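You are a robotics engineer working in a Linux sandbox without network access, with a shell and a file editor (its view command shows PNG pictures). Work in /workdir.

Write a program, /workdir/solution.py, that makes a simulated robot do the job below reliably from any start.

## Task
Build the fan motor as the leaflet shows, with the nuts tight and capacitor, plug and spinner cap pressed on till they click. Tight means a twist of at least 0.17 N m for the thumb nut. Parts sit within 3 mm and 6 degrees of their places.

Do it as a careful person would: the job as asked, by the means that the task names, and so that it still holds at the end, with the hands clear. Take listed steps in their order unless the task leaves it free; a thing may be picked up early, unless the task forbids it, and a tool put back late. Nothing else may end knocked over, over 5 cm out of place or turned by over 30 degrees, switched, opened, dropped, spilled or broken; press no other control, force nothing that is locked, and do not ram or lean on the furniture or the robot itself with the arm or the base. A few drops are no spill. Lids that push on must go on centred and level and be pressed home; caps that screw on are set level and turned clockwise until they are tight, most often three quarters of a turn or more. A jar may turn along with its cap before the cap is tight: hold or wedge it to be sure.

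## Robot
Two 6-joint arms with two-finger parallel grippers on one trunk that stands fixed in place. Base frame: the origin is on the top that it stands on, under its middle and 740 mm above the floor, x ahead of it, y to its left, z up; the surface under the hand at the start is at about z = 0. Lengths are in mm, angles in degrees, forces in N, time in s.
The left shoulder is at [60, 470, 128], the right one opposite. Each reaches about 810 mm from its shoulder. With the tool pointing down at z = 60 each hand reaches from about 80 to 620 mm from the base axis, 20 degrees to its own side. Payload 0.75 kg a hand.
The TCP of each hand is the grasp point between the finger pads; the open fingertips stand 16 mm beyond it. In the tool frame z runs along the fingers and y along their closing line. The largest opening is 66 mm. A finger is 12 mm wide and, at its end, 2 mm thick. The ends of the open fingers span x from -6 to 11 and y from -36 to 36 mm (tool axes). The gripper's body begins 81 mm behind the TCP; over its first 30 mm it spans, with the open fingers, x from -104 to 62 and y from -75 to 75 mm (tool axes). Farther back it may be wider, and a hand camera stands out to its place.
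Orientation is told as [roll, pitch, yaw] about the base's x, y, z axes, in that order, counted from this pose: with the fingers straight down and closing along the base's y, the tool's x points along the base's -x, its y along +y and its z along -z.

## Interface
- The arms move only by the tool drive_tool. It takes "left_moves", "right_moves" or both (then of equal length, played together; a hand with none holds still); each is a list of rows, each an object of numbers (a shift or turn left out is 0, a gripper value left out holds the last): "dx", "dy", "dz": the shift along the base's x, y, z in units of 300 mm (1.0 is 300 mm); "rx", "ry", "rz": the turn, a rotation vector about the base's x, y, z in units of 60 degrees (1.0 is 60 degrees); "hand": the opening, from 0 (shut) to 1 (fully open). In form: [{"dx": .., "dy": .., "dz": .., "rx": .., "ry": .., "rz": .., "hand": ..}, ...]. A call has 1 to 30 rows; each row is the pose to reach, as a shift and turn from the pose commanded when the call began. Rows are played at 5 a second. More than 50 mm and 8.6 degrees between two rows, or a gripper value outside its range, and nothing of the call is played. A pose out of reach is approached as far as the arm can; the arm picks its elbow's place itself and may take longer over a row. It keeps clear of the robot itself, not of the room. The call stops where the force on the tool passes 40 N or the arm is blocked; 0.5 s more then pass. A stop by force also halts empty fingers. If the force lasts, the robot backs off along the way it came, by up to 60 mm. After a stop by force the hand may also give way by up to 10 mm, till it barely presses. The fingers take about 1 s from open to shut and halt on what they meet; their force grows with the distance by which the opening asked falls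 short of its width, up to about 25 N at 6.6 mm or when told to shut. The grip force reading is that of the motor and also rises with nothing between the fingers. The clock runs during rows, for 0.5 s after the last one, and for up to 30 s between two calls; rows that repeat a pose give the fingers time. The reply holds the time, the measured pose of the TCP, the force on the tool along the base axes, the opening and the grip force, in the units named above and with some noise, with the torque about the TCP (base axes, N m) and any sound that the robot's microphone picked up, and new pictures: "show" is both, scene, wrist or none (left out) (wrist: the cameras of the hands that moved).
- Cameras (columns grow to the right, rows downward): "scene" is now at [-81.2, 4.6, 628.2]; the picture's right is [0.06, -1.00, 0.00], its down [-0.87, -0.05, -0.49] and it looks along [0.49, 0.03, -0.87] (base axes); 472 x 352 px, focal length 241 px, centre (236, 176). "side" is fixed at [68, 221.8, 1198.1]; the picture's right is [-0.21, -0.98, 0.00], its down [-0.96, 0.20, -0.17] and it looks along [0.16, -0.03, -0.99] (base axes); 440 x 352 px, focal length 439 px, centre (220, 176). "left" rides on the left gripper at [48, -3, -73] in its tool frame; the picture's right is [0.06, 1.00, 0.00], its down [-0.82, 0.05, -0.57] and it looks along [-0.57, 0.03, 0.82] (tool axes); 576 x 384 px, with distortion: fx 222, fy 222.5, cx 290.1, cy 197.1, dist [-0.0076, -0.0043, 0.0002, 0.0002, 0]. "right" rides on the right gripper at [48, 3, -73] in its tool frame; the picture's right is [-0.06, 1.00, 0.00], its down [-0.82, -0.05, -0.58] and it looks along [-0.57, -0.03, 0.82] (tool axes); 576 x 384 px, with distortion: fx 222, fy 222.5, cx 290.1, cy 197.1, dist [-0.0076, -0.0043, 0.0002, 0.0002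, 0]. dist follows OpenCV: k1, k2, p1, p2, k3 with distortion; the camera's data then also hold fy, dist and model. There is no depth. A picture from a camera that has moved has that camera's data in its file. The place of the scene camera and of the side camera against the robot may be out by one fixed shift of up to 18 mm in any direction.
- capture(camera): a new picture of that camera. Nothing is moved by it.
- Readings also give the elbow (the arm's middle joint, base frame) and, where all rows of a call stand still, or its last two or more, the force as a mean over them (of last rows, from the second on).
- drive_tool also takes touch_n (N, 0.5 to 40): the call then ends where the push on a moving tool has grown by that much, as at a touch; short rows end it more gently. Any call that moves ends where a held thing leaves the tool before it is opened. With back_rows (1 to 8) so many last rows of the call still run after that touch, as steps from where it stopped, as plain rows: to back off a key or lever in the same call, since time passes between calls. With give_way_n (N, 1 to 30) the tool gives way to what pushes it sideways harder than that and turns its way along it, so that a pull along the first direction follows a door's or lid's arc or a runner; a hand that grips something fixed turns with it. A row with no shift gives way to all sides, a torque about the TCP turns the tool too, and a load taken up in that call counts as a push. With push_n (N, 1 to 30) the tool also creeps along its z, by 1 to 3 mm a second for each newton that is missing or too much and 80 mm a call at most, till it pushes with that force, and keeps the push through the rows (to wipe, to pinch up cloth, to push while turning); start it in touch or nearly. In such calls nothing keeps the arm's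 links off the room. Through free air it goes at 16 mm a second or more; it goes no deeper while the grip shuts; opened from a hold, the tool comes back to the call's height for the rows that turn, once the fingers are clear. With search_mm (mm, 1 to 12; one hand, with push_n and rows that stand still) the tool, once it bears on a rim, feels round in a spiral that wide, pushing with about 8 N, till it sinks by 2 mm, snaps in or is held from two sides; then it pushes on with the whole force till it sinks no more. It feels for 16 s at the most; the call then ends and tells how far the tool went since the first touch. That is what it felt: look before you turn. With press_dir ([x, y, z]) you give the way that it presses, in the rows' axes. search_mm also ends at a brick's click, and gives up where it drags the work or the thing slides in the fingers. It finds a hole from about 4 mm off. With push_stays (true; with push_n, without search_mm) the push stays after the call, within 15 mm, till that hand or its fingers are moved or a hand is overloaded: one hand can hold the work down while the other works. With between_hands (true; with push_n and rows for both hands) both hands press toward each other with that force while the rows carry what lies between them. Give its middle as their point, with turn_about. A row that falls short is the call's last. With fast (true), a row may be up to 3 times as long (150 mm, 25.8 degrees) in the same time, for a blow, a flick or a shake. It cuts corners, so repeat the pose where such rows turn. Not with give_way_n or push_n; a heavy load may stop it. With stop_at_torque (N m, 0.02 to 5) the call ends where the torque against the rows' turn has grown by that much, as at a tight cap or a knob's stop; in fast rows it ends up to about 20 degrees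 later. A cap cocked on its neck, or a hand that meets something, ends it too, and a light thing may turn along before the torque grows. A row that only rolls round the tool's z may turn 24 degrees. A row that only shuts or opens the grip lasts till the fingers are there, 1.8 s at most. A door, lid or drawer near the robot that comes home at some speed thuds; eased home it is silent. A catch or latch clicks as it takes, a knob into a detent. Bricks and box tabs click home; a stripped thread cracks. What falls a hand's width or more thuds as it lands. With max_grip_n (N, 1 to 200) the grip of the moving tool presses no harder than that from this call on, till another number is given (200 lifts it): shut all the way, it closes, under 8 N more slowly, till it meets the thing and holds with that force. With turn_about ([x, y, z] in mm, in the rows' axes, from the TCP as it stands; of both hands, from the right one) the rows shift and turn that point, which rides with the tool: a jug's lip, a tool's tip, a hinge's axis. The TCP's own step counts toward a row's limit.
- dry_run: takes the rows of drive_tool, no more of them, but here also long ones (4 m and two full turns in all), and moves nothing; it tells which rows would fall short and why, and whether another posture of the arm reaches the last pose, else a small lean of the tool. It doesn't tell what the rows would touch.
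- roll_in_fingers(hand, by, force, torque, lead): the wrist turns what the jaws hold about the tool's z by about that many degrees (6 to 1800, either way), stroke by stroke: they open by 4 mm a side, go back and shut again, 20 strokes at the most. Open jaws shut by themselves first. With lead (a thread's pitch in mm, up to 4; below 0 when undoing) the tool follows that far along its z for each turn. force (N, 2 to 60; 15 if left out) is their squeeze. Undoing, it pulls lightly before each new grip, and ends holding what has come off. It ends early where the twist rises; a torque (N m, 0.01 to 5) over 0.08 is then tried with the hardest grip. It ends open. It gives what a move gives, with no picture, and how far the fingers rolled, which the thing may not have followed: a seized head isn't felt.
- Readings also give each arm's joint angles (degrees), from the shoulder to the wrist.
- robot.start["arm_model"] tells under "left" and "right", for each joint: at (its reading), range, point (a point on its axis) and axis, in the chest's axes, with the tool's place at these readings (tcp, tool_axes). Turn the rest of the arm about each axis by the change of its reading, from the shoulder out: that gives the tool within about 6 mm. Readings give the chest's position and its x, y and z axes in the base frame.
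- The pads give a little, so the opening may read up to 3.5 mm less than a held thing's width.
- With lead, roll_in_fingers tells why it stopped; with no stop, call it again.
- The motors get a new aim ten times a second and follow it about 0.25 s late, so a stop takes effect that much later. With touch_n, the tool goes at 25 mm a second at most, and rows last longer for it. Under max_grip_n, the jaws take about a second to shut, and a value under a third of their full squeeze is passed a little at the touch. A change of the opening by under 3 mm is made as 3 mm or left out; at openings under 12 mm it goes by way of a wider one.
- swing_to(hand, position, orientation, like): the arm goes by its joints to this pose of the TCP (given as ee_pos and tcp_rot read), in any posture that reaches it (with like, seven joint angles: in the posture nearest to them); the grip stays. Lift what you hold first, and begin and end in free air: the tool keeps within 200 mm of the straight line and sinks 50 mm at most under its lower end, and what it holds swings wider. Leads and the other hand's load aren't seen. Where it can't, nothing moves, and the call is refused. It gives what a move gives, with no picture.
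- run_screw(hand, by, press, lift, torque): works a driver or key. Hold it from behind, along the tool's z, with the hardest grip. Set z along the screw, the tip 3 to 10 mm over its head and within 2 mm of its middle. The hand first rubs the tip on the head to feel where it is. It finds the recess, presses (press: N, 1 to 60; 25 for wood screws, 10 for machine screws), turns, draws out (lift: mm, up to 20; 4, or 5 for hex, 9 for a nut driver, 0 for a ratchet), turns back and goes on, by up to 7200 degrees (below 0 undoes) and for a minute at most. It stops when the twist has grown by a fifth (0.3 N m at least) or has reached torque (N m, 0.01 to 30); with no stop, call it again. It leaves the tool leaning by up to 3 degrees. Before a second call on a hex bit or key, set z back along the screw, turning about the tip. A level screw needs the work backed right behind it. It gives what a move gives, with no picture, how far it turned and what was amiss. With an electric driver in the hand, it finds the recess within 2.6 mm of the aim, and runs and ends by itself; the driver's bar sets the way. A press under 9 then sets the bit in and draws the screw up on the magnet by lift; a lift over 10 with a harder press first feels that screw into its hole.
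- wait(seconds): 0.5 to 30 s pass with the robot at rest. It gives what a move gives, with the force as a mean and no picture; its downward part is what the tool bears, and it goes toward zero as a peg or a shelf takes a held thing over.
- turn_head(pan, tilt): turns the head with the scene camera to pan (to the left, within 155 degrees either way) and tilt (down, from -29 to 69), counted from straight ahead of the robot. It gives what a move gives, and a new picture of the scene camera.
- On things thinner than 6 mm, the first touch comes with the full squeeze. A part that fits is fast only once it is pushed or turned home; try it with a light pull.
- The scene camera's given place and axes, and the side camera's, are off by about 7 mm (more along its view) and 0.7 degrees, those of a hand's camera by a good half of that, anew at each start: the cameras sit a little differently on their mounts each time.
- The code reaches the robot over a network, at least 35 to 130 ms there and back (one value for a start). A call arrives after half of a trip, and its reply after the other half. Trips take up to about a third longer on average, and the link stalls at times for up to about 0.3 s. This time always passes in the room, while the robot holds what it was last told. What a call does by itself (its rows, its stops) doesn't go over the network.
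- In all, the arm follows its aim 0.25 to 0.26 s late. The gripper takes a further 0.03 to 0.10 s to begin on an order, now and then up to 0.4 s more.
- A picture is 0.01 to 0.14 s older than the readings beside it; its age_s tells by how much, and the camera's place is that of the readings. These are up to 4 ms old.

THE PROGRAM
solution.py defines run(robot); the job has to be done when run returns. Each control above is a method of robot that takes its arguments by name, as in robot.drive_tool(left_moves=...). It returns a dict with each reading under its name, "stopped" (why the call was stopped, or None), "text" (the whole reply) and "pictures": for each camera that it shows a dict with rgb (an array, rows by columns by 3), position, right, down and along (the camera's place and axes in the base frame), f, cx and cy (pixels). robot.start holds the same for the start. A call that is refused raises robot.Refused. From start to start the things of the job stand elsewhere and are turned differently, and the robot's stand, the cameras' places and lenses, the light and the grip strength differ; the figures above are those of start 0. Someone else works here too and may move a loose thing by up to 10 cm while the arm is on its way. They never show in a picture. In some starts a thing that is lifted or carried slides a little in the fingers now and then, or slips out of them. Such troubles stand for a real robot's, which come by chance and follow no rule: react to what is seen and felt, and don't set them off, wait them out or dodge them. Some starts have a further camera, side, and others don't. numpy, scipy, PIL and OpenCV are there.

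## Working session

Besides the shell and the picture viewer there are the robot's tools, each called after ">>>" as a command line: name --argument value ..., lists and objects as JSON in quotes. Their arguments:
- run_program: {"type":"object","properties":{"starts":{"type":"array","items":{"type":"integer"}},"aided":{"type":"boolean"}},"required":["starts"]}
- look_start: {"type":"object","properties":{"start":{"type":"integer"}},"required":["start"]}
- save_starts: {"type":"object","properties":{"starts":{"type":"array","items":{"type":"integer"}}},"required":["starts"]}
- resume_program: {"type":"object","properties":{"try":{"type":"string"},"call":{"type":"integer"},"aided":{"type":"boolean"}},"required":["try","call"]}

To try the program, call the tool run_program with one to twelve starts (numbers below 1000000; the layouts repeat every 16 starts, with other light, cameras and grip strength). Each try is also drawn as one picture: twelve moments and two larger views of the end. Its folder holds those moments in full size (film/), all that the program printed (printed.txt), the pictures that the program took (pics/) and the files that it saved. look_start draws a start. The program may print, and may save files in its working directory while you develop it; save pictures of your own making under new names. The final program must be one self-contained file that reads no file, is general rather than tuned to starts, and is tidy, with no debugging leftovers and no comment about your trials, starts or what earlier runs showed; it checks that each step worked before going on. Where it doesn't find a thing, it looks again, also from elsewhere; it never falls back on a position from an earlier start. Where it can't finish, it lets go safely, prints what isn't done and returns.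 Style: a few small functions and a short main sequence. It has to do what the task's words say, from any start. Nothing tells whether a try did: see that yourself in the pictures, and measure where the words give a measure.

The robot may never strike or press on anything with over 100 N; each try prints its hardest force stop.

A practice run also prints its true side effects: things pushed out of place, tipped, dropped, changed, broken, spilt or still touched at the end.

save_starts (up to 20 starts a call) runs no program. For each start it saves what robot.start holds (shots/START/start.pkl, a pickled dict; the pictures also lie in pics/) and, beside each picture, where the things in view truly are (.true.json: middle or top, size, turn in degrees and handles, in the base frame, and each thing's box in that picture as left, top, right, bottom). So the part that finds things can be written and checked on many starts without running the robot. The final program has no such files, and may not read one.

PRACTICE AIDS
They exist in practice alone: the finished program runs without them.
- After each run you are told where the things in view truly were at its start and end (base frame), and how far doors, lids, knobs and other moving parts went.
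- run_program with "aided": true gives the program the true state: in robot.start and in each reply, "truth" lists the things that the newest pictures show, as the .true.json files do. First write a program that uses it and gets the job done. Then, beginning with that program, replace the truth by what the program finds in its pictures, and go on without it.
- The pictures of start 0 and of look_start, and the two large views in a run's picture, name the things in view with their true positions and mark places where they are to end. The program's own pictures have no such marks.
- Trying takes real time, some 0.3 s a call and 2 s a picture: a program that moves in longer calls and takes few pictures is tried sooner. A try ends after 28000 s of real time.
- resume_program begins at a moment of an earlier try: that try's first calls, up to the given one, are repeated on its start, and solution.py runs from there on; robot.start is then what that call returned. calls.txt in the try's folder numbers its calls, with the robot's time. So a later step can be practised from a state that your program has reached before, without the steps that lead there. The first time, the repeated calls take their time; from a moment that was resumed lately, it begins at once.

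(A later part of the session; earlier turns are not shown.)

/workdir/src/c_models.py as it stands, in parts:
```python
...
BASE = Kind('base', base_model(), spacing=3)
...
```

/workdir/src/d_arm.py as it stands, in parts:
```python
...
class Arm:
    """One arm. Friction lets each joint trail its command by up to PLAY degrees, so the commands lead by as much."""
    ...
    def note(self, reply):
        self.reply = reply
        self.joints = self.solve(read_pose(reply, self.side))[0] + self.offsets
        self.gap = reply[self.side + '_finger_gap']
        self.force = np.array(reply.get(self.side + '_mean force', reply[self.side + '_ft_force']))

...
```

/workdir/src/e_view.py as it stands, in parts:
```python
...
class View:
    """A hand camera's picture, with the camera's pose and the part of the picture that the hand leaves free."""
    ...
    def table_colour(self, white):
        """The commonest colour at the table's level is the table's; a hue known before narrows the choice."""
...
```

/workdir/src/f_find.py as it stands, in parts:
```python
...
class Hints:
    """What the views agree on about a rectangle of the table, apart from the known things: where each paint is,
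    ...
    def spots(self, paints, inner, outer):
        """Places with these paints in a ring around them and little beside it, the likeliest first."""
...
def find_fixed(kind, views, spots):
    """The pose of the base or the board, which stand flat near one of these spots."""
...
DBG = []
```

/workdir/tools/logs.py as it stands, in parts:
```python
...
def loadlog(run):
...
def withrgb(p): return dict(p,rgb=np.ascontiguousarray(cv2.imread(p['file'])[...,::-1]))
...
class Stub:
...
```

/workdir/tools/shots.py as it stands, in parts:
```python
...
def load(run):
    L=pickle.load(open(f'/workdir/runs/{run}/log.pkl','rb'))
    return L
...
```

```bash
cd /workdir; cat src/f_find.py src/g_calibrate.py
```

```text
# ---------------------------------------------------------------- finding things

class Unfinished(Exception):
    """The job can't go on; the message says why."""


class Relief:
    """How high things stand over each spot of the table."""
    CELL, CORNER, SHAPE = 1.5, np.array([-150, -630]), np.array([600, 980])

    def __init__(self, things, heights=0):
        self.heights = np.zeros(self.SHAPE, np.float32)
        triangles = [solid.facing(at, at[:3, 3] + 1e6 * Z) for solid, at in things]
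        triangles = np.concatenate(triangles + [np.zeros((0, 3, 3))])
        corners = np.int32(((triangles[..., :2] - self.CORNER) / self.CELL - 0.5)[..., ::-1] * 16)
        tops = triangles[..., 2].max(axis=1)
        for index in tops.argsort():
            cv2.fillConvexPoly(self.heights, corners[index], tops[index], shift=4)
        self.heights, self.grown = np.maximum(self.heights, heights), {}

    def under(self, points, margin=0):
        """The greatest height within a margin of each point; the least one, for a margin below 0."""
        if margin not in self.grown:
            self.grown[margin] = (cv2.dilate if margin > 0 else cv2.erode)(self.heights, disc(abs(margin) / self.CELL))
        return self.grown[margin][self.cells(points)]

    def cells(self, points):
        return tuple(((points[..., n] - self.CORNER[n]) / self.CELL).astype(np.int32).clip(0, self.SHAPE[n] - 1) for n in (0, 1))

    def settle(self, kind, poses, free=0.0):
        """The poses, each raised or lowered till it lies within so many mm of resting."""
        points = apply(poses, kind.hull)
        low, high = (np.max(self.under(points, margin) - points[..., 2], axis=-1) for margin in (-3, 3 if free else -3))
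        return pose(poses[..., :3, :3], poses[..., :3, 3] + np.clip(0, low - free, high + free)[..., None] * Z)


def disc(radius):
    return cv2.getStructuringElement(cv2.MORPH_ELLIPSE, (2 * int(round(radius)) + 1,) * 2)


class Hints:
    """What the views agree on about a rectangle of the table, apart from the known things: where each paint is,
    and where anything at all stands."""
    LEVELS = (2, 12, 34)

    def __init__(self, views, known, low, high, step=3):
        self.step = step
        self.grid = np.stack(np.meshgrid(*map(np.arange, low, high, [step] * 2), 0, indexing='ij'), -1)[:, :, 0] * 1.0
        ground = Relief(known)
        floor = self.grid + ground.under(self.grid)[..., None].clip(0, 12) * Z
        usual = np.ones((len(PAINT),) + floor.shape[:2], np.float32)
        usual[:2], usual[PAINT['plate']] = 4, np.where(ground.under(self.grid, 3) == 10, 8, 0.3 if known else 4)
        masks = [view.without(known) for view in views]
        self.maps = np.array([self.agreement(views, masks, floor + level * Z, usual) for level in self.LEVELS])
        self.occupied = np.uint8(np.sum(self.maps[0] * (usual <= 1), axis=0) > 0.3)

    def agreement(self, views, masks, points, usual):
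        total, weights = np.zeros_like(usual), np.zeros_like(usual[0])
        for view, mask in zip(views, masks):
            pixels, rays = view.project(points), view.at[:3, 3] - points
            weight = view.sample(pixels, mask) * np.float32(rays[..., 2] * 250 / np.einsum('...i,...i', rays, rays)) ** 2
            seen = weight > 0.05
            density = paint_density(view.colours(view.sample(pixels)[seen])) * usual[:, seen]
            total[:, seen] += weight[seen] * np.sqrt(density / (density.sum(axis=0) + 2))
            weights[seen] += weight[seen]
        return (total / (weights + 0.05)) ** 2

    def forget(self, kind, at):
        footprint = Relief([(kind, at)]).under(self.grid, 4.5) > 0
        self.maps[:, :, footprint], self.occupied[footprint] = 0, 0

    def blobs(self):
        """Where something stands that is more than a speck, where it is large, and the bulk of what is large."""
        some = cv2.morphologyEx(cv2.morphologyEx(self.occupied, cv2.MORPH_OPEN, disc(1)), cv2.MORPH_CLOSE, disc(2))
        _, labels, stats, _ = cv2.connectedComponentsWithStats(some)
        large = some * (stats[labels, cv2.CC_STAT_AREA] * self.step ** 2 > 4000)
        return some, large, cv2.morphologyEx(large, cv2.MORPH_OPEN, disc(24 / self.step))

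    def heights(self):
        """A guess at the height of unknown things, as for a Relief: a large one may be a leaflet on its stand."""
        some, large, _ = self.blobs()
        inward = cv2.distanceTransform(cv2.morphologyEx(large, cv2.MORPH_CLOSE, disc(5)), cv2.DIST_L2, 3) * self.step
        beside_arm = np.hypot(self.grid[..., 0], np.abs(self.grid[..., 1]) - 470) < 240
        heights = np.maximum(some * 40.0, (inward > 0) * (70 + 5 * inward).clip(0, np.where(beside_arm, 130, 330)))
        scale, corner = self.step / Relief.CELL, (self.grid[0, 0, :2] - Relief.CORNER) / Relief.CELL - 0.5
        return cv2.warpAffine(np.float32(heights), np.c_[scale * np.eye(2), corner[::-1]], tuple(Relief.SHAPE[::-1]),
                              flags=cv2.INTER_NEAREST)

    def spots(self, paints, inner, outer):
        """Places with these paints in a ring around them and little beside it, the likeliest first."""
        rim = max(12, (outer - inner) // 3)
        radius = self.step * np.hypot(*np.indices(disc((outer + rim) / self.step).shape) - round((outer + rim) / self.step))
        band, beside = (inner <= radius) & (radius <= outer), (inner - rim < radius) & (radius < outer + rim)
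        kernel = band / band.sum() - 0.6 * (beside & ~band) / (beside & ~band).sum()
        _, large, bulk = self.blobs()
        allowed = 1 - (0.8 * cv2.dilate(large, disc(2)) + 0.2 * bulk) * (outer < 30)
        while True:
            heat = self.maps[:, [PAINT[name] for name in paints]].sum(axis=1).max(axis=0)
            heat = cv2.filter2D(heat, -1, kernel, borderType=cv2.BORDER_REPLICATE) * allowed
            if heat.max() < 0.03:
                return
            spot = self.grid[np.unravel_index(heat.argmax(), heat.shape)]
            allowed[np.linalg.norm(self.grid - spot, axis=2) < outer + 6] = 0
            yield spot


def best_views(views, spot, radius, count):
    """The views that show a spot largest and freest, from differing directions; the best comes last."""
    around = spot + radius * 0.7 * DIRECTIONS[::7]
    rays = np.array([view.at[:3, 3] - spot for view in views])
    merit = np.array([view.shows(around).mean() for view in views]) ** 2 / np.linalg.norm(rays, axis=1)
    chosen, least = [], max(merit.max() / 5, 1e-4)
    while len(chosen) < count and merit.max() > least:
        chosen.append(merit.argmax())
        merit *= (np.linalg.norm(unit(rays) - unit(rays[chosen[-1]]), axis=1) / 0.4).clip(0, 1)
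    return [views[index] for index in chosen[::-1]]


class Part:
    """A thing that was found: its kind, its pose, how well it fits the pictures, and how much of them it explains."""

    def __init__(self, kind, at, quality=0.0, evidence=0.0):
        self.kind, self.at, self.quality, self.evidence = kind, at, quality, evidence

    @property
    def middle(self):
        return apply(self.at, self.kind.middle)


def posed(kind, views, patches, spot, ground, known, leaning):
    """The pose near a spot in which a kind of thing best explains the views, either at rest or leaning."""
    count, size = 4000 // min(len(kind.alike), 4), kind.radius
    yaws = Rotation.from_rotvec(RANDOM.uniform(0, 2 * np.pi, (count, 1)) * Z).as_matrix()
    rotations = (Rotation.random(count, RANDOM).as_matrix() if leaning else
                 yaws @ np.array(kind.rests)[RANDOM.integers(len(kind.rests), size=count), :3, :3])
    middles = spot + RANDOM.normal(size=(count, 3)) * (size / 5 + 1) * [1, 1, 0]
    rounds = [(keep, copies, size * mm, degrees * np.array([leaning, leaning, 1])) for keep, copies, mm, degrees in
              ((50, 14, 0.1, 10), (20, 20, 0.06, 6), (8, 24, 0.035, 3.5), (3, 24, 0.02, 2))]
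    poses = climb(kind, patches, ground.settle(kind, pose(rotations, middles - rotations @ kind.middle)), rounds,
                  lambda tried: ground.settle(kind, tried, 1.5))
    fitted = fit(kind, views, poses[0], stiffness((4, 4, 2), (8, 8, 8) if leaning else (1, 1, 8)), known, (2, 1.5, 1.2, 1))
    edges, paints, possible = sum(patch.score(kind, fitted.at[None])[0] for patch in patches)
    DBG.append((kind.name, leaning, fitted.share, edges / (possible + 100), paints / (possible + 100), possible))
    quality = fitted.share + (edges + paints) / (possible + 100) - 0.04 * leaning
    return Part(kind, fitted.at, quality, (edges + paints) * fitted.share * (0.9 if leaning else 1))


def recognise(kinds, views, spot, ground, known):
    """The likeliest of these kinds of thing near a spot."""
    radius = max(kind.radius for kind in kinds)
    centre = spot * [1, 1, 0] + (ground.under(spot, -3) + min(radius * 0.6, kinds[0].middle[2])) * Z
    views = best_views(views, centre, radius, 3)
    if not views:
        return Part(kinds[0], pose(position=spot))
    patches = [Patch(view, centre, radius + 4, known) for view in views]
    parts = sorted((posed(kind, views, patches, spot, ground, known, False) for kind in kinds), key=lambda part: -part.evidence)
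    uneven = ground.under(parts[0].middle, 24) - ground.under(parts[0].middle, -24) > 2
    if radius < 40 and (uneven or parts[0].quality < 0.7):
        parts += [posed(part.kind, views, patches, spot, ground, known, True) for part in parts[:3] if part.quality > 0.2]
    return max(parts, key=lambda part: part.evidence)


def track(kind, views, starts, mm, degrees, prior, known):
    """The fit of a thing that is expected within so many mm and degrees of one of these poses."""
    patches = [Patch(view, apply(starts[0], kind.middle), kind.radius + mm, known) for view in views]
    rounds = [(12, 240 // min(len(starts), 12), mm, degrees), (8, 20, mm / 2, degrees / 2), (3, 30, mm / 4, degrees / 4)]
    found = climb(kind, patches, starts, rounds)[0]
    nearest = min(starts, key=lambda start: np.linalg.norm(apply(start, kind.hull) - apply(found, kind.hull)))
    fits = [fit(kind, views, nearest, prior, known, (2.5, 2, 1.5, 1.2, 1, 0.8, 0.8), start) for start in (nearest, found)]
    return max(fits, key=lambda fitted: fitted.share)


def find_fixed(kind, views, spots):
    """The pose of the base or the board, which stand flat near one of these spots."""
    grid = np.linspace(-0.25, 0.25, 11) * kind.radius
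    shaken = np.array([shift(x, y) @ turn(Z, yaw) for x in grid for y in grid for yaw in range(-45, 45, 9)])
    rounds = [(20, 20, (5, 5, 0), (0, 0, 4)), (6, 40, (3, 3, 1), (1, 1, 2)), (3, 50, 1.5, 1)]
    for spot in itertools.islice(spots, 4):
        near = best_views(views, spot, kind.radius, 3)
        patches = [Patch(view, spot + kind.middle, 1.1 * kind.radius) for view in near]
        poses = [climb(kind, patches, shift(*spot) @ quarter @ shaken, rounds)[0] for quarter in QUARTERS]
        fits = [[fit(kind, [view], at, stiffness(10, 4), spreads=WIDE) for view in near] for at in poses]
        best = np.argmax([sum(f.share + view.contrast(kind, f.at) for f, view in zip(row, near)) for row in fits])
        DBG.append(np.round([np.mean([f.share + view.contrast(kind, f.at) for f, view in zip(row, near)]) for row in fits], 2))
        if np.mean([f.share for f in fits[best]]) > 0.27:
            at = poses[best]
            return shift(*at[:2, 3]) @ turn(Z, np.degrees(np.arctan2(at[1, 0], at[0, 0])))
    raise Unfinished(f'the {kind.name} was not found')


WIDE = (5, 4, 3, 2.5, 2, 1.5, 1.2, 1, 0.8, 0.8)
DBG = []


# ---------------------------------------------------------------- calibration

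def twist(points, axes, at):
    """How a pose at a place moves for a turn about each of these axes."""
    return np.r_[np.cross(axes, at - points).T, axes.T]


class Calibration:
    """Finds the base and the board, and with them the offsets of the arms' joints and their cameras' true mounts."""
    PRIOR = np.r_[np.tile(np.r_[np.radians([1, 0.7, 0.7, 2, 2, 2]), 3, 3, 3, np.radians([0.3] * 3)], 2), 50, 50, 1, 50, 50, 1]

    def __init__(self, arms, views):
        self.arms, self.mounts = arms, [arm.mount for arm in arms]
        self.values, self.first, self.places, self.sightings = np.zeros(30), {}, {}, []
        for kind, paints, radius, side in ((BASE, ('plate', 'grey'), 85, arms[:1]), (BOARD, ('wood',), 135, arms)):
            own = [view for view in views if view.arm in side]
            hints = Hints(own, list(self.places.items()), (100, -50 if kind is BASE else -400), (480, 420), 6)
            self.first[kind] = self.places[kind] = find_fixed(kind, own, hints.spots(paints, 0, radius))
            for arm in arms:
                self.sight(kind, [view for view in views if view.arm is arm])
            for view in views:
                view.place()

    def sight(self, kind, views):
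        """Fits a fixed thing in each view that shows enough of it, the best view first."""
        def shown(view):
            return view.shows(apply(self.places[kind], kind.points)).mean()
        count = 0
        for view in sorted(views, key=lambda view: -shown(view) / np.linalg.norm((view.at - self.places[kind])[:3, 3])):
            view.place()
            at = self.places[kind]
            if shown(view) < 0.4:
                continue
            if count < 2:
                poses = np.array([shift(x, y) @ at for x in range(-24, 25, 6) for y in range(-24, 25, 6)])
                at = climb(kind, [Patch(view, apply(at, kind.middle), kind.radius)], poses,
                           [(10, 30, 3, 2), (4, 60, 1.5, 1)])[0]
            fitted = fit(kind, [view], at, stiffness(10, 3), spreads=WIDE)
            if fitted.share > 0.3:
                count += 1
                self.add(view, kind, fitted)

    def add(self, view, kind, fitted):
        far = max(np.linalg.norm((view.at - fitted.at)[:3, 3]) / 300, 1) ** 2
        spread = np.linalg.inv(fitted.information + stiffness(50, 20)) + np.linalg.inv(stiffness(0.4 * far, 0.15 * far))
        self.sightings.append((view.arm, view.read, kind, inverse(view.at) @ fitted.at, np.linalg.inv(spread)))
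        for tolerance in (300, 20):
            self.adjust(tolerance)

    def adjust(self, tolerance):
        """One step toward the values that explain all sightings; those off by more than the tolerance count less."""
        matrix, vector = np.diag(self.PRIOR ** -2), -self.values / self.PRIOR ** 2
        for arm, read, kind, seen, weight in self.sightings:
            tool, points, axes = arm.chain(read + arm.offsets)
            camera, own, thing = tool @ arm.mount, 12 * self.arms.index(arm), 24 + 3 * (kind is BOARD)
            off, at, slopes = difference(self.places[kind], camera @ seen), (camera @ seen)[:3, 3], np.zeros((6, 30))
            slopes[:, own:own + 6], slopes[:3, own + 6:own + 9] = twist(points, axes, at), tool[:3, :3]
            slopes[:, own + 9:own + 12] = twist(camera[:3, 3], tool[:3, :3].T, at)
            slopes[[0, 1, 5], range(thing, thing + 3)] = -1
            weighted = slopes.T @ weight / (1 + off @ weight @ off / tolerance)
            matrix, vector = matrix + weighted @ slopes, vector + weighted @ off
        self.values += np.linalg.solve(matrix, vector)
        for arm, mount, values in zip(self.arms, self.mounts, self.values[:24].reshape(2, 12)):
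            arm.offsets, arm.mount = np.degrees(values[:6]), nudged(mount, values[6:])
            arm.note(arm.reply)
        for (kind, first), (x, y, yaw) in zip(self.first.items(), self.values[24:].reshape(2, 3)):
            self.places[kind] = nudged(first, np.array([x, y, 0, 0, 0, yaw]))
```

```bash
cd /workdir; cat src/h_plan.py src/i_bench.py; cat tools/devlog.py tools/mk.sh tools/dev.py exp/e6.py tools/logs.py
```

```text
# ---------------------------------------------------------------- grips, and room for the hand

TIP = 16
APPROACH = 36
SPARE_OPENING = 10
YAWS = np.array([turn(Z, yaw) for yaw in range(0, 360, 30)])
MAST = Solid(tube(0, 34, 0, 700, 'black'), 50), np.eye(4)

Grips = collections.namedtuple('Grips', 'holds widths leans costs')


def pinch(height, width, depths, heading=0, radius=0, cost=0.0, reach=135, middle=3.25):
    """Grips on a point of a thing, closing along its y turned by a heading. The fingertips go by each of the depths
    beyond the point, and the hand leans by up to so many degrees from the thing's axis."""
    point = turn(Z, heading) @ shift(0, radius, height)
    return [(point @ turn(Y, lean) @ half @ FINGERS_DOWN @ shift(-middle, 0, depth - TIP), width, abs(lean), cost + 0.4 * n)
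            for lean in np.arange(-reach, reach + 1, 7.5) for half in QUARTERS[::2] for n, depth in enumerate(depths)]


def grips(*pinches):
    return Grips(*map(np.array, zip(*itertools.chain(*pinches))))


POLE_GRIPS = grips(pinch(44.5, 13.2, (3,), 90), pinch(44.5, 27.6, (3, -1), cost=0.5))
GRIPS = {
    BEARING: grips(pinch(5.5, 30, (2.7, 1))),
    YOKE: grips(pinch(17, 27.2, (8,), -45, 53.6, reach=30)),
    RED_POLE: POLE_GRIPS,
    YELLOW_POLE: POLE_GRIPS,
    ROTOR: grips(pinch(128, 8, (8,), reach=30), pinch(62, 9.8, (5,), cost=1)),
    SPACER: grips(pinch(7, 18, (3, 1))),
    SHIELD: grips(pinch(32, 39.8, (6,), reach=15)),
    NUT: grips(pinch(9.5, 23, (3.5, 1), middle=1)),
    PLUG: grips(pinch(20, 24, (4, 1, -1.5), 90), pinch(20, 11.6, (4,), cost=0.3)),
    CAPACITOR: grips(pinch(21, 38, (5, 2, 0), 90), pinch(21, 15.6, (5,), cost=0.3)),
    COLLAR: grips(pinch(5.5, 22, (2.8, 1))),
    IMPELLER: grips(pinch(22, 40.6, (3.5,), -105, reach=15)),
    CAP: grips(pinch(8, 26, (4, 1))),
}


def hand_shape():
    """Points on the hand, each with the way it goes as the hand opens, grouped by the margin in mm that they need."""
    def skin(corners, step):
        loops = corners.reshape(-1, 4, 3)
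        loops = np.concatenate([np.linspace(a, b, int(abs(a[0, 2] - b[0, 2]) / step) + 2) for a, b in zip(loops, loops[1:])])
        return np.concatenate([loops, (loops + np.roll(loops, 1, axis=1)) / 2]).reshape(-1, 3)
    fingers = np.concatenate([skin(corners, 7) for corners in finger_corners(0.01)])
    ways = np.sign(fingers) * Y / 2
    body = np.mgrid[-104:62:14j, -75:75:13j, -81:-80].reshape(3, -1).T
    body = body[(np.abs(body[:, 0]) < 45) | (np.abs(body[:, 1]) < 40)]
    body = np.concatenate([body, ring(14, -72, 6) + 48 * X, body[::3] - 45 * Z] + [ring(50, z, 10) for z in (-160, -200, -240)])
    low = fingers[:, 2] > -10
    return [(1.5, fingers[low], ways[low]), (3, fingers[~low], ways[~low]), (6, body, 0 * body)]


HAND = hand_shape()


def costs(arm, tools, openings, relief):
    """How awkward each of these tool poses is; infinite where it is out of reach or the hand has no room."""
    shape = tools.shape[:-2]
    tools, openings = tools.reshape(-1, 4, 4), np.broadcast_to(openings, shape).ravel()
    joints, spare = arm.solve(tools)
    spare = np.minimum(spare, arm.solve(tools @ shift(z=-APPROACH))[1])
    total = (14 - spare).clip(0) / 10 + np.abs(joints - arm.joints).max(axis=1) / 400 + np.abs(joints[:, 3]) / 200
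    total[(spare < 2) | (tools[:, 2, 2] > -0.5)] = np.inf
    for margin, points, ways in HAND:
        fine = np.flatnonzero(np.isfinite(total))
        for chunk in np.array_split(fine, len(fine) // 400 + 1):
            spots = apply(tools[chunk], points + ways * openings[chunk, None, None])
            for factor, cost in ((0, np.inf), (1, 4), (2, 0.6), (4, 0.25)):
                clash = np.any(relief.under(spots, margin * factor) + margin / 2 > spots[..., 2], axis=-1)
                total[chunk[clash]] += cost
    return total.reshape(shape)


def route(arm, goal, relief, load):
    """Joint angles along a low and short way to a tool pose that keeps the hand and its load clear of things."""
    points = np.concatenate([points + ways * arm.gap for _, points, ways in HAND] + [load])
    ends, best = (arm.tool, goal), (np.inf, None)
    for detour, height, pull in sorted((height + 2 * pull, height, pull) for height in range(0, 360, 30) for pull in (0, 30, 90)):
        vias = [shift(*pull * unit((arm.shoulder - end[:3, 3]) * [1, 1, 0]) + max(height - end[2, 3], 0) * Z) @ end for end in ends]
        joints, spare = arm.solve(np.array(vias))
        if detour / 100 > best[0] or (spare.min() < 0 < detour) or (0 < height <= min(end[2, 3] for end in ends)):
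            continue
        up = arm.line(vias[0], arm.joints)
        count = int(max(np.abs(joints[1] - up[-1]).max() / 5, np.linalg.norm(vias[0] - vias[1]) / 15)) + 2
        path = up + list(np.linspace(up[-1], joints[1], count)) + arm.line(goal, joints[1])
        spots = apply(np.array([arm.chain(angles)[0] for angles in path]), points)
        cost = detour / 100 + sum(weight * np.any(relief.under(spots, margin) + margin > spots[..., 2], axis=1).sum()
                                  for margin, weight in ((0, 30), (6, 3), (13.5, 0.5)))
        best = min(best, (cost, path), key=lambda pair: pair[0])
    return best[1]


def levelled(kind, at, standing):
    """A thing turned as little as it takes to stand, or else to lie, on a flat top under its middle."""
    down = -at[2, :3]
    rests = [-rest[2, :3] * sign for rest in kind.rests for sign in (1, -1)]
    rests = [-Z] if standing else [-Z, Z, unit(down * [1, 1, 0])] if kind.round else rests
    turned = onto(at[:3, :3] @ max(rests, key=lambda rest: rest @ down), -Z) @ pose(at[:3, :3])
    return shift(*-apply(turned, kind.middle)[:2], -apply(turned, kind.hull)[:, 2].min()) @ turned


def free_spots(arms, relief, radius, near):
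    """Poses on flat tops with room for a thing of this radius that these arms reach, and what each costs."""
    flat = (relief.heights < 12.5) & (cv2.dilate(relief.heights, None) == cv2.erode(relief.heights, None))
    grid = np.mgrid[110:440:6, -150:440:6, :1].reshape(3, -1).T * 1.0
    room = cv2.distanceTransform(np.uint8(flat), cv2.DIST_L2, 5)[relief.cells(grid)] * relief.CELL - radius
    cost = np.where(room > 3, (45 - room).clip(0) / 20, np.inf) + np.linalg.norm(grid - near, axis=1) / 300
    for arm in arms:
        reach = np.linalg.norm((grid - arm.shoulder)[:, :2], axis=1)
        cost += ((reach - 520).clip(0) / 50) ** 2 + (260 - reach).clip(0) / 30
    chosen = []
    while len(chosen) < 10 and np.isfinite(cost.min()):
        spot = grid[cost.argmin()]
        chosen.append((shift(*spot[:2], relief.under(spot)), cost.min()))
        cost[np.linalg.norm(grid - spot, axis=1) < 35] = np.inf
    if not chosen:
        raise Unfinished('there is no free spot to put a part down')
    return map(np.array, zip(*chosen))


# ---------------------------------------------------------------- the bench and what lies on it

def hand_pose(x, y, z, yaw=0, tilt=0):
    return shift(x, y, z) @ turn(Z, yaw) @ turn(Y, -tilt) @ FINGERS_DOWN


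PARKED = {'left': hand_pose(250, 420, 260, -20), 'right': hand_pose(250, -400, 260, 20)}
OVERVIEW = {
    'left': ((310, 170, 220, 0, 5), (310, 30, 210, 0, 10), (160, 20, 210, 0, 0), (240, 90, 210, -90, 10),
             (290, 230, 210, -90, 20), (330, 190, 210, -180, 0), (280, 90, 210, 80, 0), (150, 170, 220, 0, -10),
             (260, 340, 220, 0, -5), (330, 500, 220, 0, 0)),
    'right': ((320, -260, 220, 0, 5), (150, -220, 220, 0, -10), (300, -200, 210, -80, 0), (300, -60, 210, 0, 10),
              (230, 20, 210, 45, 25), (270, 30, 210, 85, 25), (320, -50, 210, 130, 15)),
}
TABLE = (30, -480), (640, 720)
LOOKS = np.array([turn(Y, tilt) @ FINGERS_DOWN @ shift(-8, 0, -away) for away in (85, 130, 190) for tilt in (0, 20, -20)])

# The paints that give some kinds away, and the inner and outer radius of the ring that these paints fill.
LARGE_KINDS = (((IMPELLER,), ('blue',), 0, 84), ((YOKE,), ('iron', 'black', 'grey'), 39, 54),
               ((SHIELD,), ('grey', 'steel', 'white'), 45, 54), ((ROTOR,), ('steel', 'grey', 'iron'), 0, 21))
SMALL_KINDS = (((RED_POLE,), ('red', 'copper'), 0, 12), ((YELLOW_POLE, NUT, SPACER), ('brass', 'yellow'), 0, 9),
               ((BEARING, PLUG, CAP, CAPACITOR, COLLAR), ('white', 'grey', 'steel', 'black', 'iron'), 0, 15))


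class Bench:
    """The two arms, and what is known of the table: fixed things, built-in parts, loose parts and other clutter."""

    def __init__(self, robot, needed):
        self.left, self.right = self.arms = Arm(robot, 'left'), Arm(robot, 'right')
        self.needed, self.working = collections.Counter(needed), self.right
        self.fixed, self.built, self.loose, self.clutter = {}, [], [], 160

    def things(self, but=None):
        return [*self.fixed.items(), *[(part.kind, part.at) for part in self.built + self.loose if part is not but]]

    def near(self, spot, but=None):
        """The known things close enough to a spot to hide it or show behind it."""
        return [(kind, at) for kind, at in self.things(but) if np.linalg.norm((at[:3, 3] - spot)[:2]) < kind.radius + 70]

    def relief(self, but=None):
        return Relief([MAST] + self.things(but), self.clutter)

    def missing(self):
        return self.needed - collections.Counter(part.kind for part in self.loose + self.built)

    def go(self, arm, goal, load=np.zeros((0, 3)), **options):
        """Takes a hand to a pose over whatever is in the way; the other hand makes room first."""
        if arm is not self.working:
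            self.go(self.working, PARKED[self.working.side])
            self.working = arm
        return arm.drive(route(arm, goal, self.relief(), load), **options)

    def look(self, arm, goal, **options):
        self.go(arm, goal, hold=1, show='wrist', **options)
        return seen_by(arm)

    def look_at(self, spot, views):
        """A close view of a spot, from another side than the views that there are."""
        relief, choices = self.relief(), []
        tools = shift(*spot[:2], 12) @ YAWS[:, None] @ LOOKS
        rays = apply(tools.reshape(-1, 4, 4), self.left.mount[:3, 3]) - (spot + 12 * Z)
        sight = spot + 12 * Z + rays[:, None] * np.linspace(0.15, 0.8, 14)[:, None]
        cost = np.linalg.norm(rays, axis=1) / 60 + 2 * np.any(relief.under(sight) > sight[..., 2].clip(70), axis=1)
        for view in close_views(views, spot):
            cost += 3 * (1 - np.linalg.norm(unit(rays) - unit(view.at[:3, 3] - spot), axis=1) / 0.45).clip(0)
        for arm in self.arms:
            total = cost + costs(arm, tools @ shift(z=10), 66, relief).ravel() + 1.5 * (arm is not self.working)
            choices.append((total.min(), arm, tools.reshape(-1, 4, 4)[total.argmin()]))
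        total, arm, tool = min(choices, key=lambda choice: choice[0])
        return [self.look(arm, tool, opening=66)] if np.isfinite(total) else []

    def look_closer(self, spots, views):
        """More views, till each spot shows in two close ones."""
        views, waiting = list(views), [spot for spot in spots for _ in range(2)]
        while waiting:
            arm = self.working
            spot = waiting.pop(np.argmin([np.linalg.norm(spot - arm.tool[:3, 3]) + 900 * (arm.sign * spot[1] < -40) for spot in waiting]))
            if len(close_views(views, spot)) < 2:
                views += self.look_at(spot, views)
        return views

    def survey(self):
        """Looks the whole table over and finds all parts."""
        views = []
        for arm in self.arms[::-1]:
            views += [self.look(arm, hand_pose(*place), opening=66) for place in OVERVIEW[arm.side]]
            arm.white = np.median([view.table for view in views if view.arm is arm], axis=0)
        for view in views:
            view.table = view.table_colour(view.arm.white)
        if not self.fixed:
            self.fixed = Calibration(self.arms, views).places
        self.loose = []
        hints = Hints(views, self.things(), *TABLE)
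        self.take_stock(hints, views, LARGE_KINDS)
        self.clutter = hints.heights()
        spots = list(itertools.islice(hints.spots(set(COLOURS) - {'table', 'wood', 'plate'}, 0, 12), 26))
        views = self.look_closer(spots, views)
        hints = Hints(views, self.things(), *TABLE)
        self.take_stock(hints, views, LARGE_KINDS + SMALL_KINDS)
        self.clutter = hints.heights()

    def search(self, spot):
        """Looks around a spot for the parts that have gone missing."""
        views = self.look_at(spot, [])
        low, high = np.maximum(spot[:2] - 150, TABLE[0]), np.minimum(spot[:2] + 150, TABLE[1])
        for around in ([], [spot + 85 * quarter[:3, 0] for quarter in QUARTERS]):
            for place in around:
                views += self.look_at(place, views)
            hints = Hints(views, self.things(), low, high)
            views = self.look_closer(itertools.islice(hints.spots(self.missing_paints(), 0, 12), 2), views)
            self.take_stock(Hints(views, self.things(), low, high), views, LARGE_KINDS + SMALL_KINDS)
            if not self.missing():
                return

    def missing_paints(self):
        return {paint for kinds, paints, _, _ in LARGE_KINDS + SMALL_KINDS if set(kinds) & set(self.missing()) for paint in paints}

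    def take_stock(self, hints, views, groups):
        """Adds the missing parts of these groups that the views show."""
        ground = Relief([*self.fixed.items(), *[(part.kind, part.at) for part in self.built]])
        for part in self.loose:
            hints.forget(part.kind, part.at)
        for kinds, *marks in groups:
            wanted, found = collections.Counter({kind: self.missing()[kind] for kind in kinds}), []
            for spot in itertools.islice(hints.spots(*marks), wanted.total() + 6):
                if not wanted - collections.Counter(part.kind for part in found if part.quality > 0.75):
                    break
                part = recognise(kinds, views, spot, ground, self.near(spot))
                log('  spot', spot[:2], part.kind.name, 'q %.2f ev %.0f' % (part.quality, part.evidence), part.middle, 'tilt %.0f' % angle_between(part.at[:3, 2], Z))
                if part.quality > 0.42:
                    found.append(part)
                    hints.forget(part.kind, part.at) if part.quality > 0.7 else None
            for part in sorted(found, key=lambda part: -part.evidence):
                if self.missing()[part.kind] and all(np.linalg.norm(part.middle - other.middle) > 13 for other in self.loose):
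                    self.loose.append(part)
                    hints.forget(part.kind, part.at)


def seen_by(arm):
    pictures = arm.reply['pictures'] or arm.robot.capture(camera=arm.side)['pictures']
    return View(arm, pictures[arm.side])


def close_views(views, spot):
    near = [view for view in views if np.linalg.norm(view.at[:3, 3] - spot) < 235 and view.shows(spot + 15 * DIRECTIONS[70::5]).all()]
    return best_views(near, spot, 15, 2) if near else []


# ---- dev only
import pickle as _pickle, time as _time, traceback as _tb, glob as _glob, os as _os
cv2.setNumThreads(1)
class Logged:
    def __init__(s, robot):
        global _R
        _R = s; s.r = robot; s.start = robot.start; s.Refused = robot.Refused; s.f = open('log.pkl', 'wb'); s.n = 0; s.t = robot.start.get('time_s', 0); s.dump('start', {}, robot.start)
    def dump(s, name, kw, o):
        o = dict(o); o['pictures'] = {k: {a: b for a, b in v.items() if a != 'rgb'} for k, v in o.get('pictures', {}).items()}
        _pickle.dump((name, kw, o), s.f); s.f.flush()
    def __getattr__(s, name):
        def call(**kw):
            o = getattr(s.r, name)(**kw); s.n += 1; s.dump(name, kw, o); s.t = o.get('time_s', s.t); s.last = o
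            if o.get('stopped') and 'as much as was asked' not in o['stopped']: log('   STOP', o['stopped'][:170])
            return o
        return call
_LOG = open('dev.txt', 'w') if not globals().get('OFFLINE') else None
_R = None
def log(*a):
    print(*([f'[{_R.n} {_R.t:.0f}s]'] if _R else []), *a, file=_LOG, flush=True)
np.set_printoptions(precision=2, suppress=True, linewidth=220)
DEG = np.array([1, 1, 1, 57.2958, 57.2958, 57.2958])
def _kinds(): return {k.name: k for k in globals().values() if isinstance(k, Kind)}
def state_of(bench):
    parts = lambda L: [(p.kind.name, p.at, p.quality, p.evidence) for p in L]
    return dict(arms=[{k: v for k, v in vars(a).items() if k not in ('robot', 'reply')} for a in bench.arms], working=bench.working.side,
                fixed={k.name: v for k, v in bench.fixed.items()}, built=parts(bench.built), loose=parts(bench.loose), clutter=np.uint16(bench.clutter))
def checkpoint(bench, tag, **more):
    import zlib
    open(f'cp_{_R.n}_{tag}.z', 'wb').write(zlib.compress(_pickle.dumps(dict(state_of(bench), t=_R.t, **more))))
def restored(robot, needed, path):
    import zlib
    d = _pickle.loads(zlib.decompress(open(path, 'rb').read())); K = _kinds(); b = Bench.__new__(Bench); b.needed = collections.Counter(needed); b.arms = []
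    for v in d['arms']:
        a = Arm.__new__(Arm); vars(a).update(v); a.robot = robot; a.reply = dict(robot.start, pictures={}); b.arms.append(a)
    b.arms = tuple(b.arms); b.left, b.right = b.arms; b.working = b.left if d['working'] == 'left' else b.right
    b.fixed = {K[k]: v for k, v in d['fixed'].items()}; b.built, b.loose = ([Part(K[p[0]], *p[1:]) for p in d[k]] for k in ('built', 'loose')); b.clutter = np.float32(d['clutter'])
    return b, d
#!/bin/bash
# usage: mk.sh exp/e4.py
cd /workdir; cat src/*.py tools/devlog.py $1 > solution.py
import os; os.environ['OPENBLAS_NUM_THREADS']='1'
import sys,pickle,json,glob,time
sys.path.insert(0,'/workdir/tools')
OFFLINE=True
for f in sorted(glob.glob('/workdir/src/*.py')): exec(compile(open(f).read(),f,'exec'))
exec(compile(open('/workdir/tools/devlog.py').read(),'devlog.py','exec'))
from mont import mont
np.set_printoptions(precision=2,suppress=True,linewidth=200)
cv2.setNumThreads(1)
DEG=np.array([1,1,1,57.2958,57.2958,57.2958])
def draw(view,items,scale=2,crop=None,gain=1.3,colours=((0,255,0),(255,0,255),(0,255,255),(255,255,0)),others=(),centre=None,masked=True,labels=None):
    im=cv2.resize(cv2.convertScaleAbs(view.image[...,::-1],alpha=gain),None,fx=scale,fy=scale,interpolation=cv2.INTER_CUBIC); U=[]
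    for k,(s,a) in enumerate(items):
        idx=view.outline(s,a,[o for j,o in enumerate(items) if j!=k]+list(others),masked)[0]; uv=(view.project(apply(a,s.points[idx]))+0.5)*scale-0.5; U.append(uv)
        for u,v in uv: cv2.circle(im,(int(u*16),int(v*16)),int(4*scale**.7),colours[k%len(colours)],-1,cv2.LINE_AA,4)
    if crop:
        U=U[0]; c=(view.project(centre)*scale if centre is not None else (U.min(0)+U.max(0))/2 if len(U) else np.array([288,192])*scale); w=int(crop*scale)
        im=cv2.getRectSubPix(im,(w,w),(float(round(c[0]))+.5*(w%2==0),float(round(c[1]))+.5*(w%2==0)))
    im=np.ascontiguousarray(im[::-1,::-1])
    for (s,a),l in zip(items,labels or []):
        u,v=view.project(apply(a,s.middle))*scale; cv2.putText(im,l,(int(im.shape[1]-u)+8,int(im.shape[0]-v)-8),cv2.FONT_HERSHEY_SIMPLEX,.42,(255,255,255),1)
    return im
def dimfit(make,D,free,sights,spreads=(2,2,1.5,1.5,1,1,.8,.8),spacing=1.5,prior=None,dsig=1.0,masked=True):
    # sights: list of [views, pose, others]
    D=dict(D); D0=dict(D); n=len(free); prior=stiffness(20,10) if prior is None else prior; A0=[s[1] for s in sights]
    for sg in spreads:
        sol=Solid(make(D),spacing); dP=[]
        for k in free:
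            for e in (1e-4,-1e-4):
                P=Solid(make({**D,k:D[k]+e}),spacing).points
                if len(P)==len(sol.points): break
            dP.append((P-sol.points)/e)
        N=n+6*len(sights); H=np.zeros((N,N)); b=np.zeros(N); H[:n,:n]=np.eye(n)/dsig**2; b[:n]=[(D0[k]-D[k])/dsig**2 for k in free]; st=[]
        for v,(views,at,others) in enumerate(sights):
            s=slice(n+6*v,n+6*v+6); H[s,s]+=prior; b[s]+=prior@difference(A0[v],at); cols=np.r_[0:n,n+6*v:n+6*v+6]
            for view in views:
                idx,paints=view.outline(sol,at,others,masked)
                if len(idx)==0: continue
                P=apply(at,sol.points[idx]); uv,nn,ln=view.lines(P,sol.tangents[idx]@at[:3,:3].T); off,w=view.match(uv,nn,paints,sg)
                Q=apply(inverse(view.at),P); m=nn*view.lens[0,0]/Q[:,2:]; g=np.c_[m,-(m*Q[:,:2]).sum(1)/Q[:,2]]@view.at[:3,:3].T
                J=np.c_[np.array([np.sum(g*(d[idx]@at[:3,:3].T),1) for d in dP]).T.reshape(len(idx),n),g,np.cross(P-at[:3,3],g)]; ww=w*ln.clip(0,3)/3/sg**2
                H[np.ix_(cols,cols)]+=J.T@(J*ww[:,None]); b[cols]+=J.T@(ww*off); st.append((w.mean(),np.sqrt((w*off**2).sum()/w.sum())))
        x=np.linalg.solve(H,b)
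        for i,k in enumerate(free): D[k]+=x[i]
        for v in range(len(sights)): sights[v][1]=nudged(sights[v][1],x[n+6*v:n+6*v+6])
    sd=np.sqrt(np.diag(np.linalg.inv(H)))[:n]
    print(', '.join(f"{k}={D[k]:.2f}"+(f"(?{s:.1f})" if s>0.2 else '') for k,s in zip(free,sd)),'| w,rms',np.mean(st,0))
    return D
NEEDED = [BEARING, YOKE, RED_POLE, RED_POLE, YELLOW_POLE, YELLOW_POLE, ROTOR, SPACER, BEARING, SHIELD, NUT, NUT, NUT, NUT, PLUG, CAPACITOR, COLLAR, IMPELLER, CAP]
def run(robot):
    r = Logged(robot); bench = Bench(r, NEEDED); t = _time.process_time()
    try:
        bench.survey()
    finally:
        log('cpu', _time.process_time() - t)
    for p in bench.loose: log(p.kind.name, p.middle, 'q %.2f' % p.quality, 'tilt %.0f' % angle_between(p.at[:3, 2], Z))
    checkpoint(bench, 'survey')
    print('calls', r.n, 'cpu %.0f' % (_time.process_time() - t), 'missing', [k.name for k in bench.missing()])
from dev import *
def loadlog(run):
    f=open(f'/workdir/runs/{run}/log.pkl','rb'); L=[]
    while True:
        try: L.append(pickle.load(f))
        except (EOFError,pickle.UnpicklingError): break
    for cam in ('left','right','scene','side'):
        fs=sorted(glob.glob(f'/workdir/runs/{run}/pics/*_{cam}.png'),key=lambda f:int(os.path.basename(f).split('_')[0]))
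        ps=[l[2]['pictures'][cam] for l in L if cam in l[2]['pictures']]
        for p,f in zip(ps,fs): p['file']=f
    return L
def withrgb(p): return dict(p,rgb=np.ascontiguousarray(cv2.imread(p['file'])[...,::-1]))
def full(o): return dict(o,pictures={k:withrgb(p) for k,p in o['pictures'].items() if 'file' in p})
class Stub:
    def __init__(s,L): s.start=L[0][2]
```

View /workdir/start0/pics/000_scene.png

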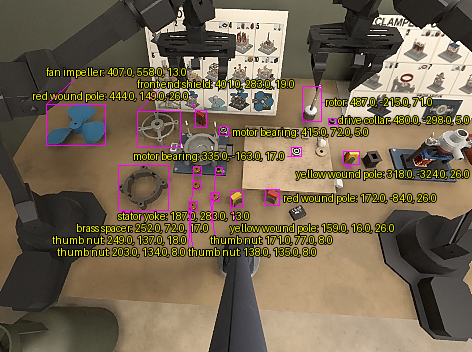

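```bash
cd /workdir; ls runs/007_start2 runs/007_start2/film | head -40; cat runs/007_start2/dev.txt | tail -22; cat tools/fake.py tools/dry.py; nproc; free -g
```

```text
runs/007_start2:
calls.txt
cp_80_survey.z
dev.txt
film
film.png
log.pkl
pics
printed.txt
solution.py

runs/007_start2/film:
00_0s.png
01_24s.png
02_38s.png
03_61s.png
04_81s.png
05_114s.png
06_130s.png
07_159s.png
08_193s.png
09_232s.png
10_261s.png
11_306s.png
[80 306s]   spot [ 30. -27.] capacitor q 0.36 ev 27 [ 34.68 -22.16  20.41] tilt 90
[80 306s]   spot [330.  87.] bearing q 0.94 ev 198 [334.01  86.22  13.29] tilt 0
[80 306s] cpu 47.860836719
[80 306s] impeller [239.49 534.02  19.51] q 1.03 tilt 1
[80 306s] stator yoke [ 76.7  274.91  13.6 ] q 0.59 tilt 0
[80 306s] end shield [282.91 311.12  21.83] q 0.99 tilt 0
[80 306s] rotor [ 114.96 -257.33   67.03] q 0.69 tilt 1
[80 306s] red pole [136.01 231.09  13.38] q 0.66 tilt 89
[80 306s] red pole [287.85 -79.18  35.84] q 0.72 tilt 1
[80 306s] yellow pole [ 358.62 -269.41   37.01] q 0.80 tilt 0
[80 306s] yellow pole [ 255.19 -242.26   36.74] q 0.74 tilt 0
[80 306s] thumb nut [ 340.33 -360.9     5.71] q 1.03 tilt 0
[80 306s] thumb nut [ 308.1  -227.25   18.18] q 1.03 tilt 1
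[80 306s] spacer [385.28  68.8    5.85] q 0.98 tilt 2
[80 306s] thumb nut [ 223.55 -344.04   10.15] q 0.88 tilt 53
[80 306s] thumb nut [  84.85 -134.91   10.02] q 0.68 tilt 177
[80 306s] bearing [115.99 -13.47   2.14] q 0.97 tilt 0
[80 306s] capacitor [ 143.2  -200.95   12.83] q 0.81 tilt 90
[80 306s] spinner cap [ 443.33 -171.85   11.59] q 1.14 tilt 0
[80 306s] bearing [334.01  86.22  13.29] q 0.94 tilt 0
[80 306s] plug [371.61   1.28   4.2 ] q 0.94 tilt 90
[80 306s] drive collar [57.64 84.86  3.87] q 0.89 tilt 0
# kinematic stand-in with a crude renderer, for catching programming errors
from dev import *
class Refused(Exception): pass
TO_RGB=np.linalg.inv(TO_COLOUR); WOOD=np.log(np.array([140,112,80.])+10)@TO_COLOUR
def render(cam,things,tool,gap):
    K=lens(444,580.7,394.7); im=np.zeros((768,1152,3),np.uint8); im[:]=[140,112,80]
    yy,xx=np.mgrid[0:768,0:1152].astype(np.float32); zb=np.zeros((768,1152),np.float32)
    fingers=[(Solid(loft(c.reshape(-1,4,3)[::s],'black'),100),tool) for c in finger_corners(gap) for s in (1,-1)]
    for s,at in things+fingers:
        f=s.front(at,cam[:3,3]); T=apply(inverse(cam)@at,s.triangles[f]); n=unit(s.areas[f]@at[:3,:3].T)
        col=(np.exp((WOOD+PAINT_MEANS[s.paints[f]]+np.outer(n@[-.25,.15,.45]-.3,[1,0,0]))@TO_RGB)-10).clip(0,255)
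        for t,c in zip(T,col):
            if t[:,2].min()<3: continue
            p=t@K.T; p=p[:,:2]/p[:,2:]; x0,y0=np.floor(p.min(0)).clip(0,2000).astype(int); x1,y1=np.ceil(p.max(0)).clip(0,2000).astype(int)+1
            if x0>=1152 or y0>=768: continue
            try: W=np.linalg.inv(np.c_[p,np.ones(3)].T).astype(np.float32)
            except np.linalg.LinAlgError: continue
            X_,Y_=xx[y0:y1,x0:x1],yy[y0:y1,x0:x1]; w=[a*X_+b*Y_+c_ for a,b,c_ in W]; d=sum(wi/z for wi,z in zip(w,t[:,2])); m=(w[0]>=0)&(w[1]>=0)&(w[2]>=0)&(d>zb[y0:y1,x0:x1])
            zb[y0:y1,x0:x1][m]=d[m]; im[y0:y1,x0:x1][m]=c
    return cv2.resize(im,(576,384),interpolation=cv2.INTER_AREA)
class Fake:
    Refused=Refused
    def __init__(s,start=0,things=(),G=None):
        s.start=pickle.load(open(f'/workdir/shots/{start}/start.pkl','rb')); s.o=dict(s.start); s.t=0; s.n=0; s.pics=0; s.things=[list(t) for t in things]; s.held={}
        s.c={h:read_pose(s.start,h) for h in ('left','right')}; s.arms={h:Arm(s,h) for h in s.c}
    def picture(s,h):
        cam=s.c[h]@s.arms[h].mount; s.pics+=1
        return {h:dict(rgb=render(cam,[tuple(t) for t in s.things],s.c[h],s.o[h+'_finger_gap']),position=cam[:3,3],right=cam[:3,0],down=cam[:3,1],along=cam[:3,2],f=222,cx=290.1,cy=197.1)}
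    def out(s,show=None):
        s.n+=1
        for h,c in s.c.items():
            s.o[h+'_ee_pos']=c[:3,3].tolist(); s.o[h+'_tcp_rot']=Rotation.from_matrix((c@FINGERS_DOWN)[:3,:3]).as_euler('xyz',degrees=True).tolist()
        s.o['time_s']=s.t; s.o['stopped']=None; s.o['pictures']=s.picture(show) if show else {}; return dict(s.o)
    def grip(s,h,gap):
        if gap<1 and h not in s.held:
            tip=apply(s.c[h],[3,0,13]); t=min(s.things[2:],key=lambda t:np.linalg.norm(apply(t[1],t[0].points)-tip,axis=1).min())
            q=apply(inverse(s.c[h])@t[1],t[0].points); q=q[(abs(q[:,0]-3)<15)&(abs(q[:,2]-8)<14)&(abs(q[:,1])<25)]
            if len(q): s.held[h]=(t,inverse(s.c[h])@t[1],np.ptp(q[:,1]))
        elif gap>=1: s.held.pop(h,None)
        s.o[h+'_finger_gap']=s.held[h][2]-1 if h in s.held else gap
    def drive_tool(s,show=None,**kw):
        for h in s.c:
            rows=kw.get(h+'_moves')
            if rows is None: continue
            assert 1<=len(rows)<=30; last=c0=s.c[h]; moved=h
            for r in rows:
                p=nudged(c0,np.array([r.get(k,0) for k in ('dx','dy','dz','rx','ry','rz')])*np.repeat([300,np.pi/3],3)); d=difference(p,last); last=s.c[h]=p
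                assert np.linalg.norm(d[:3])<=50 and np.degrees(np.linalg.norm(d[3:]))<=8.6,d
                q,ok=s.arms[h].solve(p)
                if ok<-3: print('call',s.n,h,'out of reach',p[:3,3],q)
                if h in s.held: s.held[h][0][1]=p@s.held[h][1]
                if 'hand' in r: s.grip(h,66*r['hand'])
            s.t+=len(rows)*.2+.5
        return s.out(moved if show=='wrist' else None)
    def capture(s,camera): return dict(pictures=s.picture(camera))
    def __getattr__(s,name): return lambda **k:s.out()
from fake import *
import dev
st=int(sys.argv[2]) if len(sys.argv)>2 else 0
K=dev._kinds(); B,P=pickle.load(open('/workdir/view/cal1.pkl','rb'))[st][1]
things=[(BASE,B),(BOARD,P)]+[(K[n],at) for n,at,q,ok in pickle.load(open(f'/workdir/view/gt{st}.pkl','rb'))]
things.append((Solid(box(0,4,-210,210,0,300,'white'),50),B@shift(175)@turn(Y,15)))
os.makedirs(f'/tmp/dry{st}',exist_ok=True); src=open(sys.argv[1]).read(); os.chdir(f'/tmp/dry{st}'); dev._LOG=open('dev.txt','w'); exec(compile(src,sys.argv[1],'exec'),vars(dev)); r=Fake(st,things)
if os.environ.get('PROF'):
    import cProfile,pstats; pr=cProfile.Profile(); pr.runcall(dev.run,r); pstats.Stats(pr).sort_stats('cumtime').print_stats(40)
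else: dev.run(r)
print('calls',r.n,'pics',r.pics,'t',r.t)
2
               total        used        free      shared  buff/cache   available
Mem:               3           0           3           0           0           3
Swap:              0           0           0
```

```bash
cd /workdir; cat > tools/rp.py <<'E'
# replays the pictures of a logged run as Views
from logs import *
def logviews(run,upto=999):
    L=loadlog(run); st=Stub(L); arms={h:Arm(st,h) for h in ('left','right')}; V=[]
    for n,(name,kw,o) in enumerate(L[1:upto+1],1):
        for h,a in arms.items():
            if h+'_ee_pos' in o: a.note(o)
            if h in o['pictures'] and 'file' in o['pictures'][h]: v=View(a,withrgb(o['pictures'][h])); v.n=n; V.append(v)
    return L,(arms['left'],arms['right']),V
def whiten(arms,V):
    for a in arms:
        a.white=np.median([v.table for v in V[:17] if v.arm is a],axis=0)
    for v in V: v.table=v.table_colour(v.arm.white)
E
cat > tools/t6.py <<'E'
from rp import *
L,arms,V=logviews('007_start12'); whiten(arms,V); print(len(V),[a.white for a in arms])
own=[v for v in V if v.arm is arms[0]]
h=Hints(own,[],(100,-50),(480,420),6); print([s for s in itertools.islice(h.spots(('plate','grey'),0,85),4)])
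try: print(find_fixed(BASE,own,h.spots(('plate','grey'),0,85)))
except Exception as e: print(e)
print(DBG)
cv2.imwrite('/workdir/view/a.png',np.vstack([np.hstack([v.image[::-1,::-1,::-1] for v in own[i:i+3]]) for i in (0,3)]))
E
python3 tools/t6.py; cat runs/007_start12/dev.txt | head; python3 -c "
import json;d=json.load(open('/workdir/shots/12/pics/000_scene.true.json'));print(str(d)[:300])"
```

```text
17 [array([ 4.76, -0.35, -0.01], dtype=float32), array([ 4.99, -0.33,  0.01], dtype=float32)]
[array([334., 148.,   0.]), array([352.,  58.,   0.]), array([100., 418.,   0.]), array([478., 316.,   0.])]
the base was not found
[array([0.35, 0.15, 0.21, 0.2 ]), array([0.1 , 0.13, 0.11, 0.1 ]), array([0.04, 0.02, 0.04, 0.02]), array([0.13, 0.12, 0.22, 0.25])]
[24 90s] cpu 6.892520188000001
{'time_s': 0.0, 'things': [{'name': 'motor bearing', 'centre': [441.0, 128.0, 5.0], 'size': [30.0, 30.0, 9.0], 'yaw': -25.0, 'tilt': 0, 'foot_top_z': [0.0, 9.0], 'box': [250, 104, 259, 112]}, {'name': 'stator yoke', 'centre': [119.0, 278.0, 13.0], 'size': [104.0, 104.0, 26.0], 'yaw': -16.0, 'tilt': 
```

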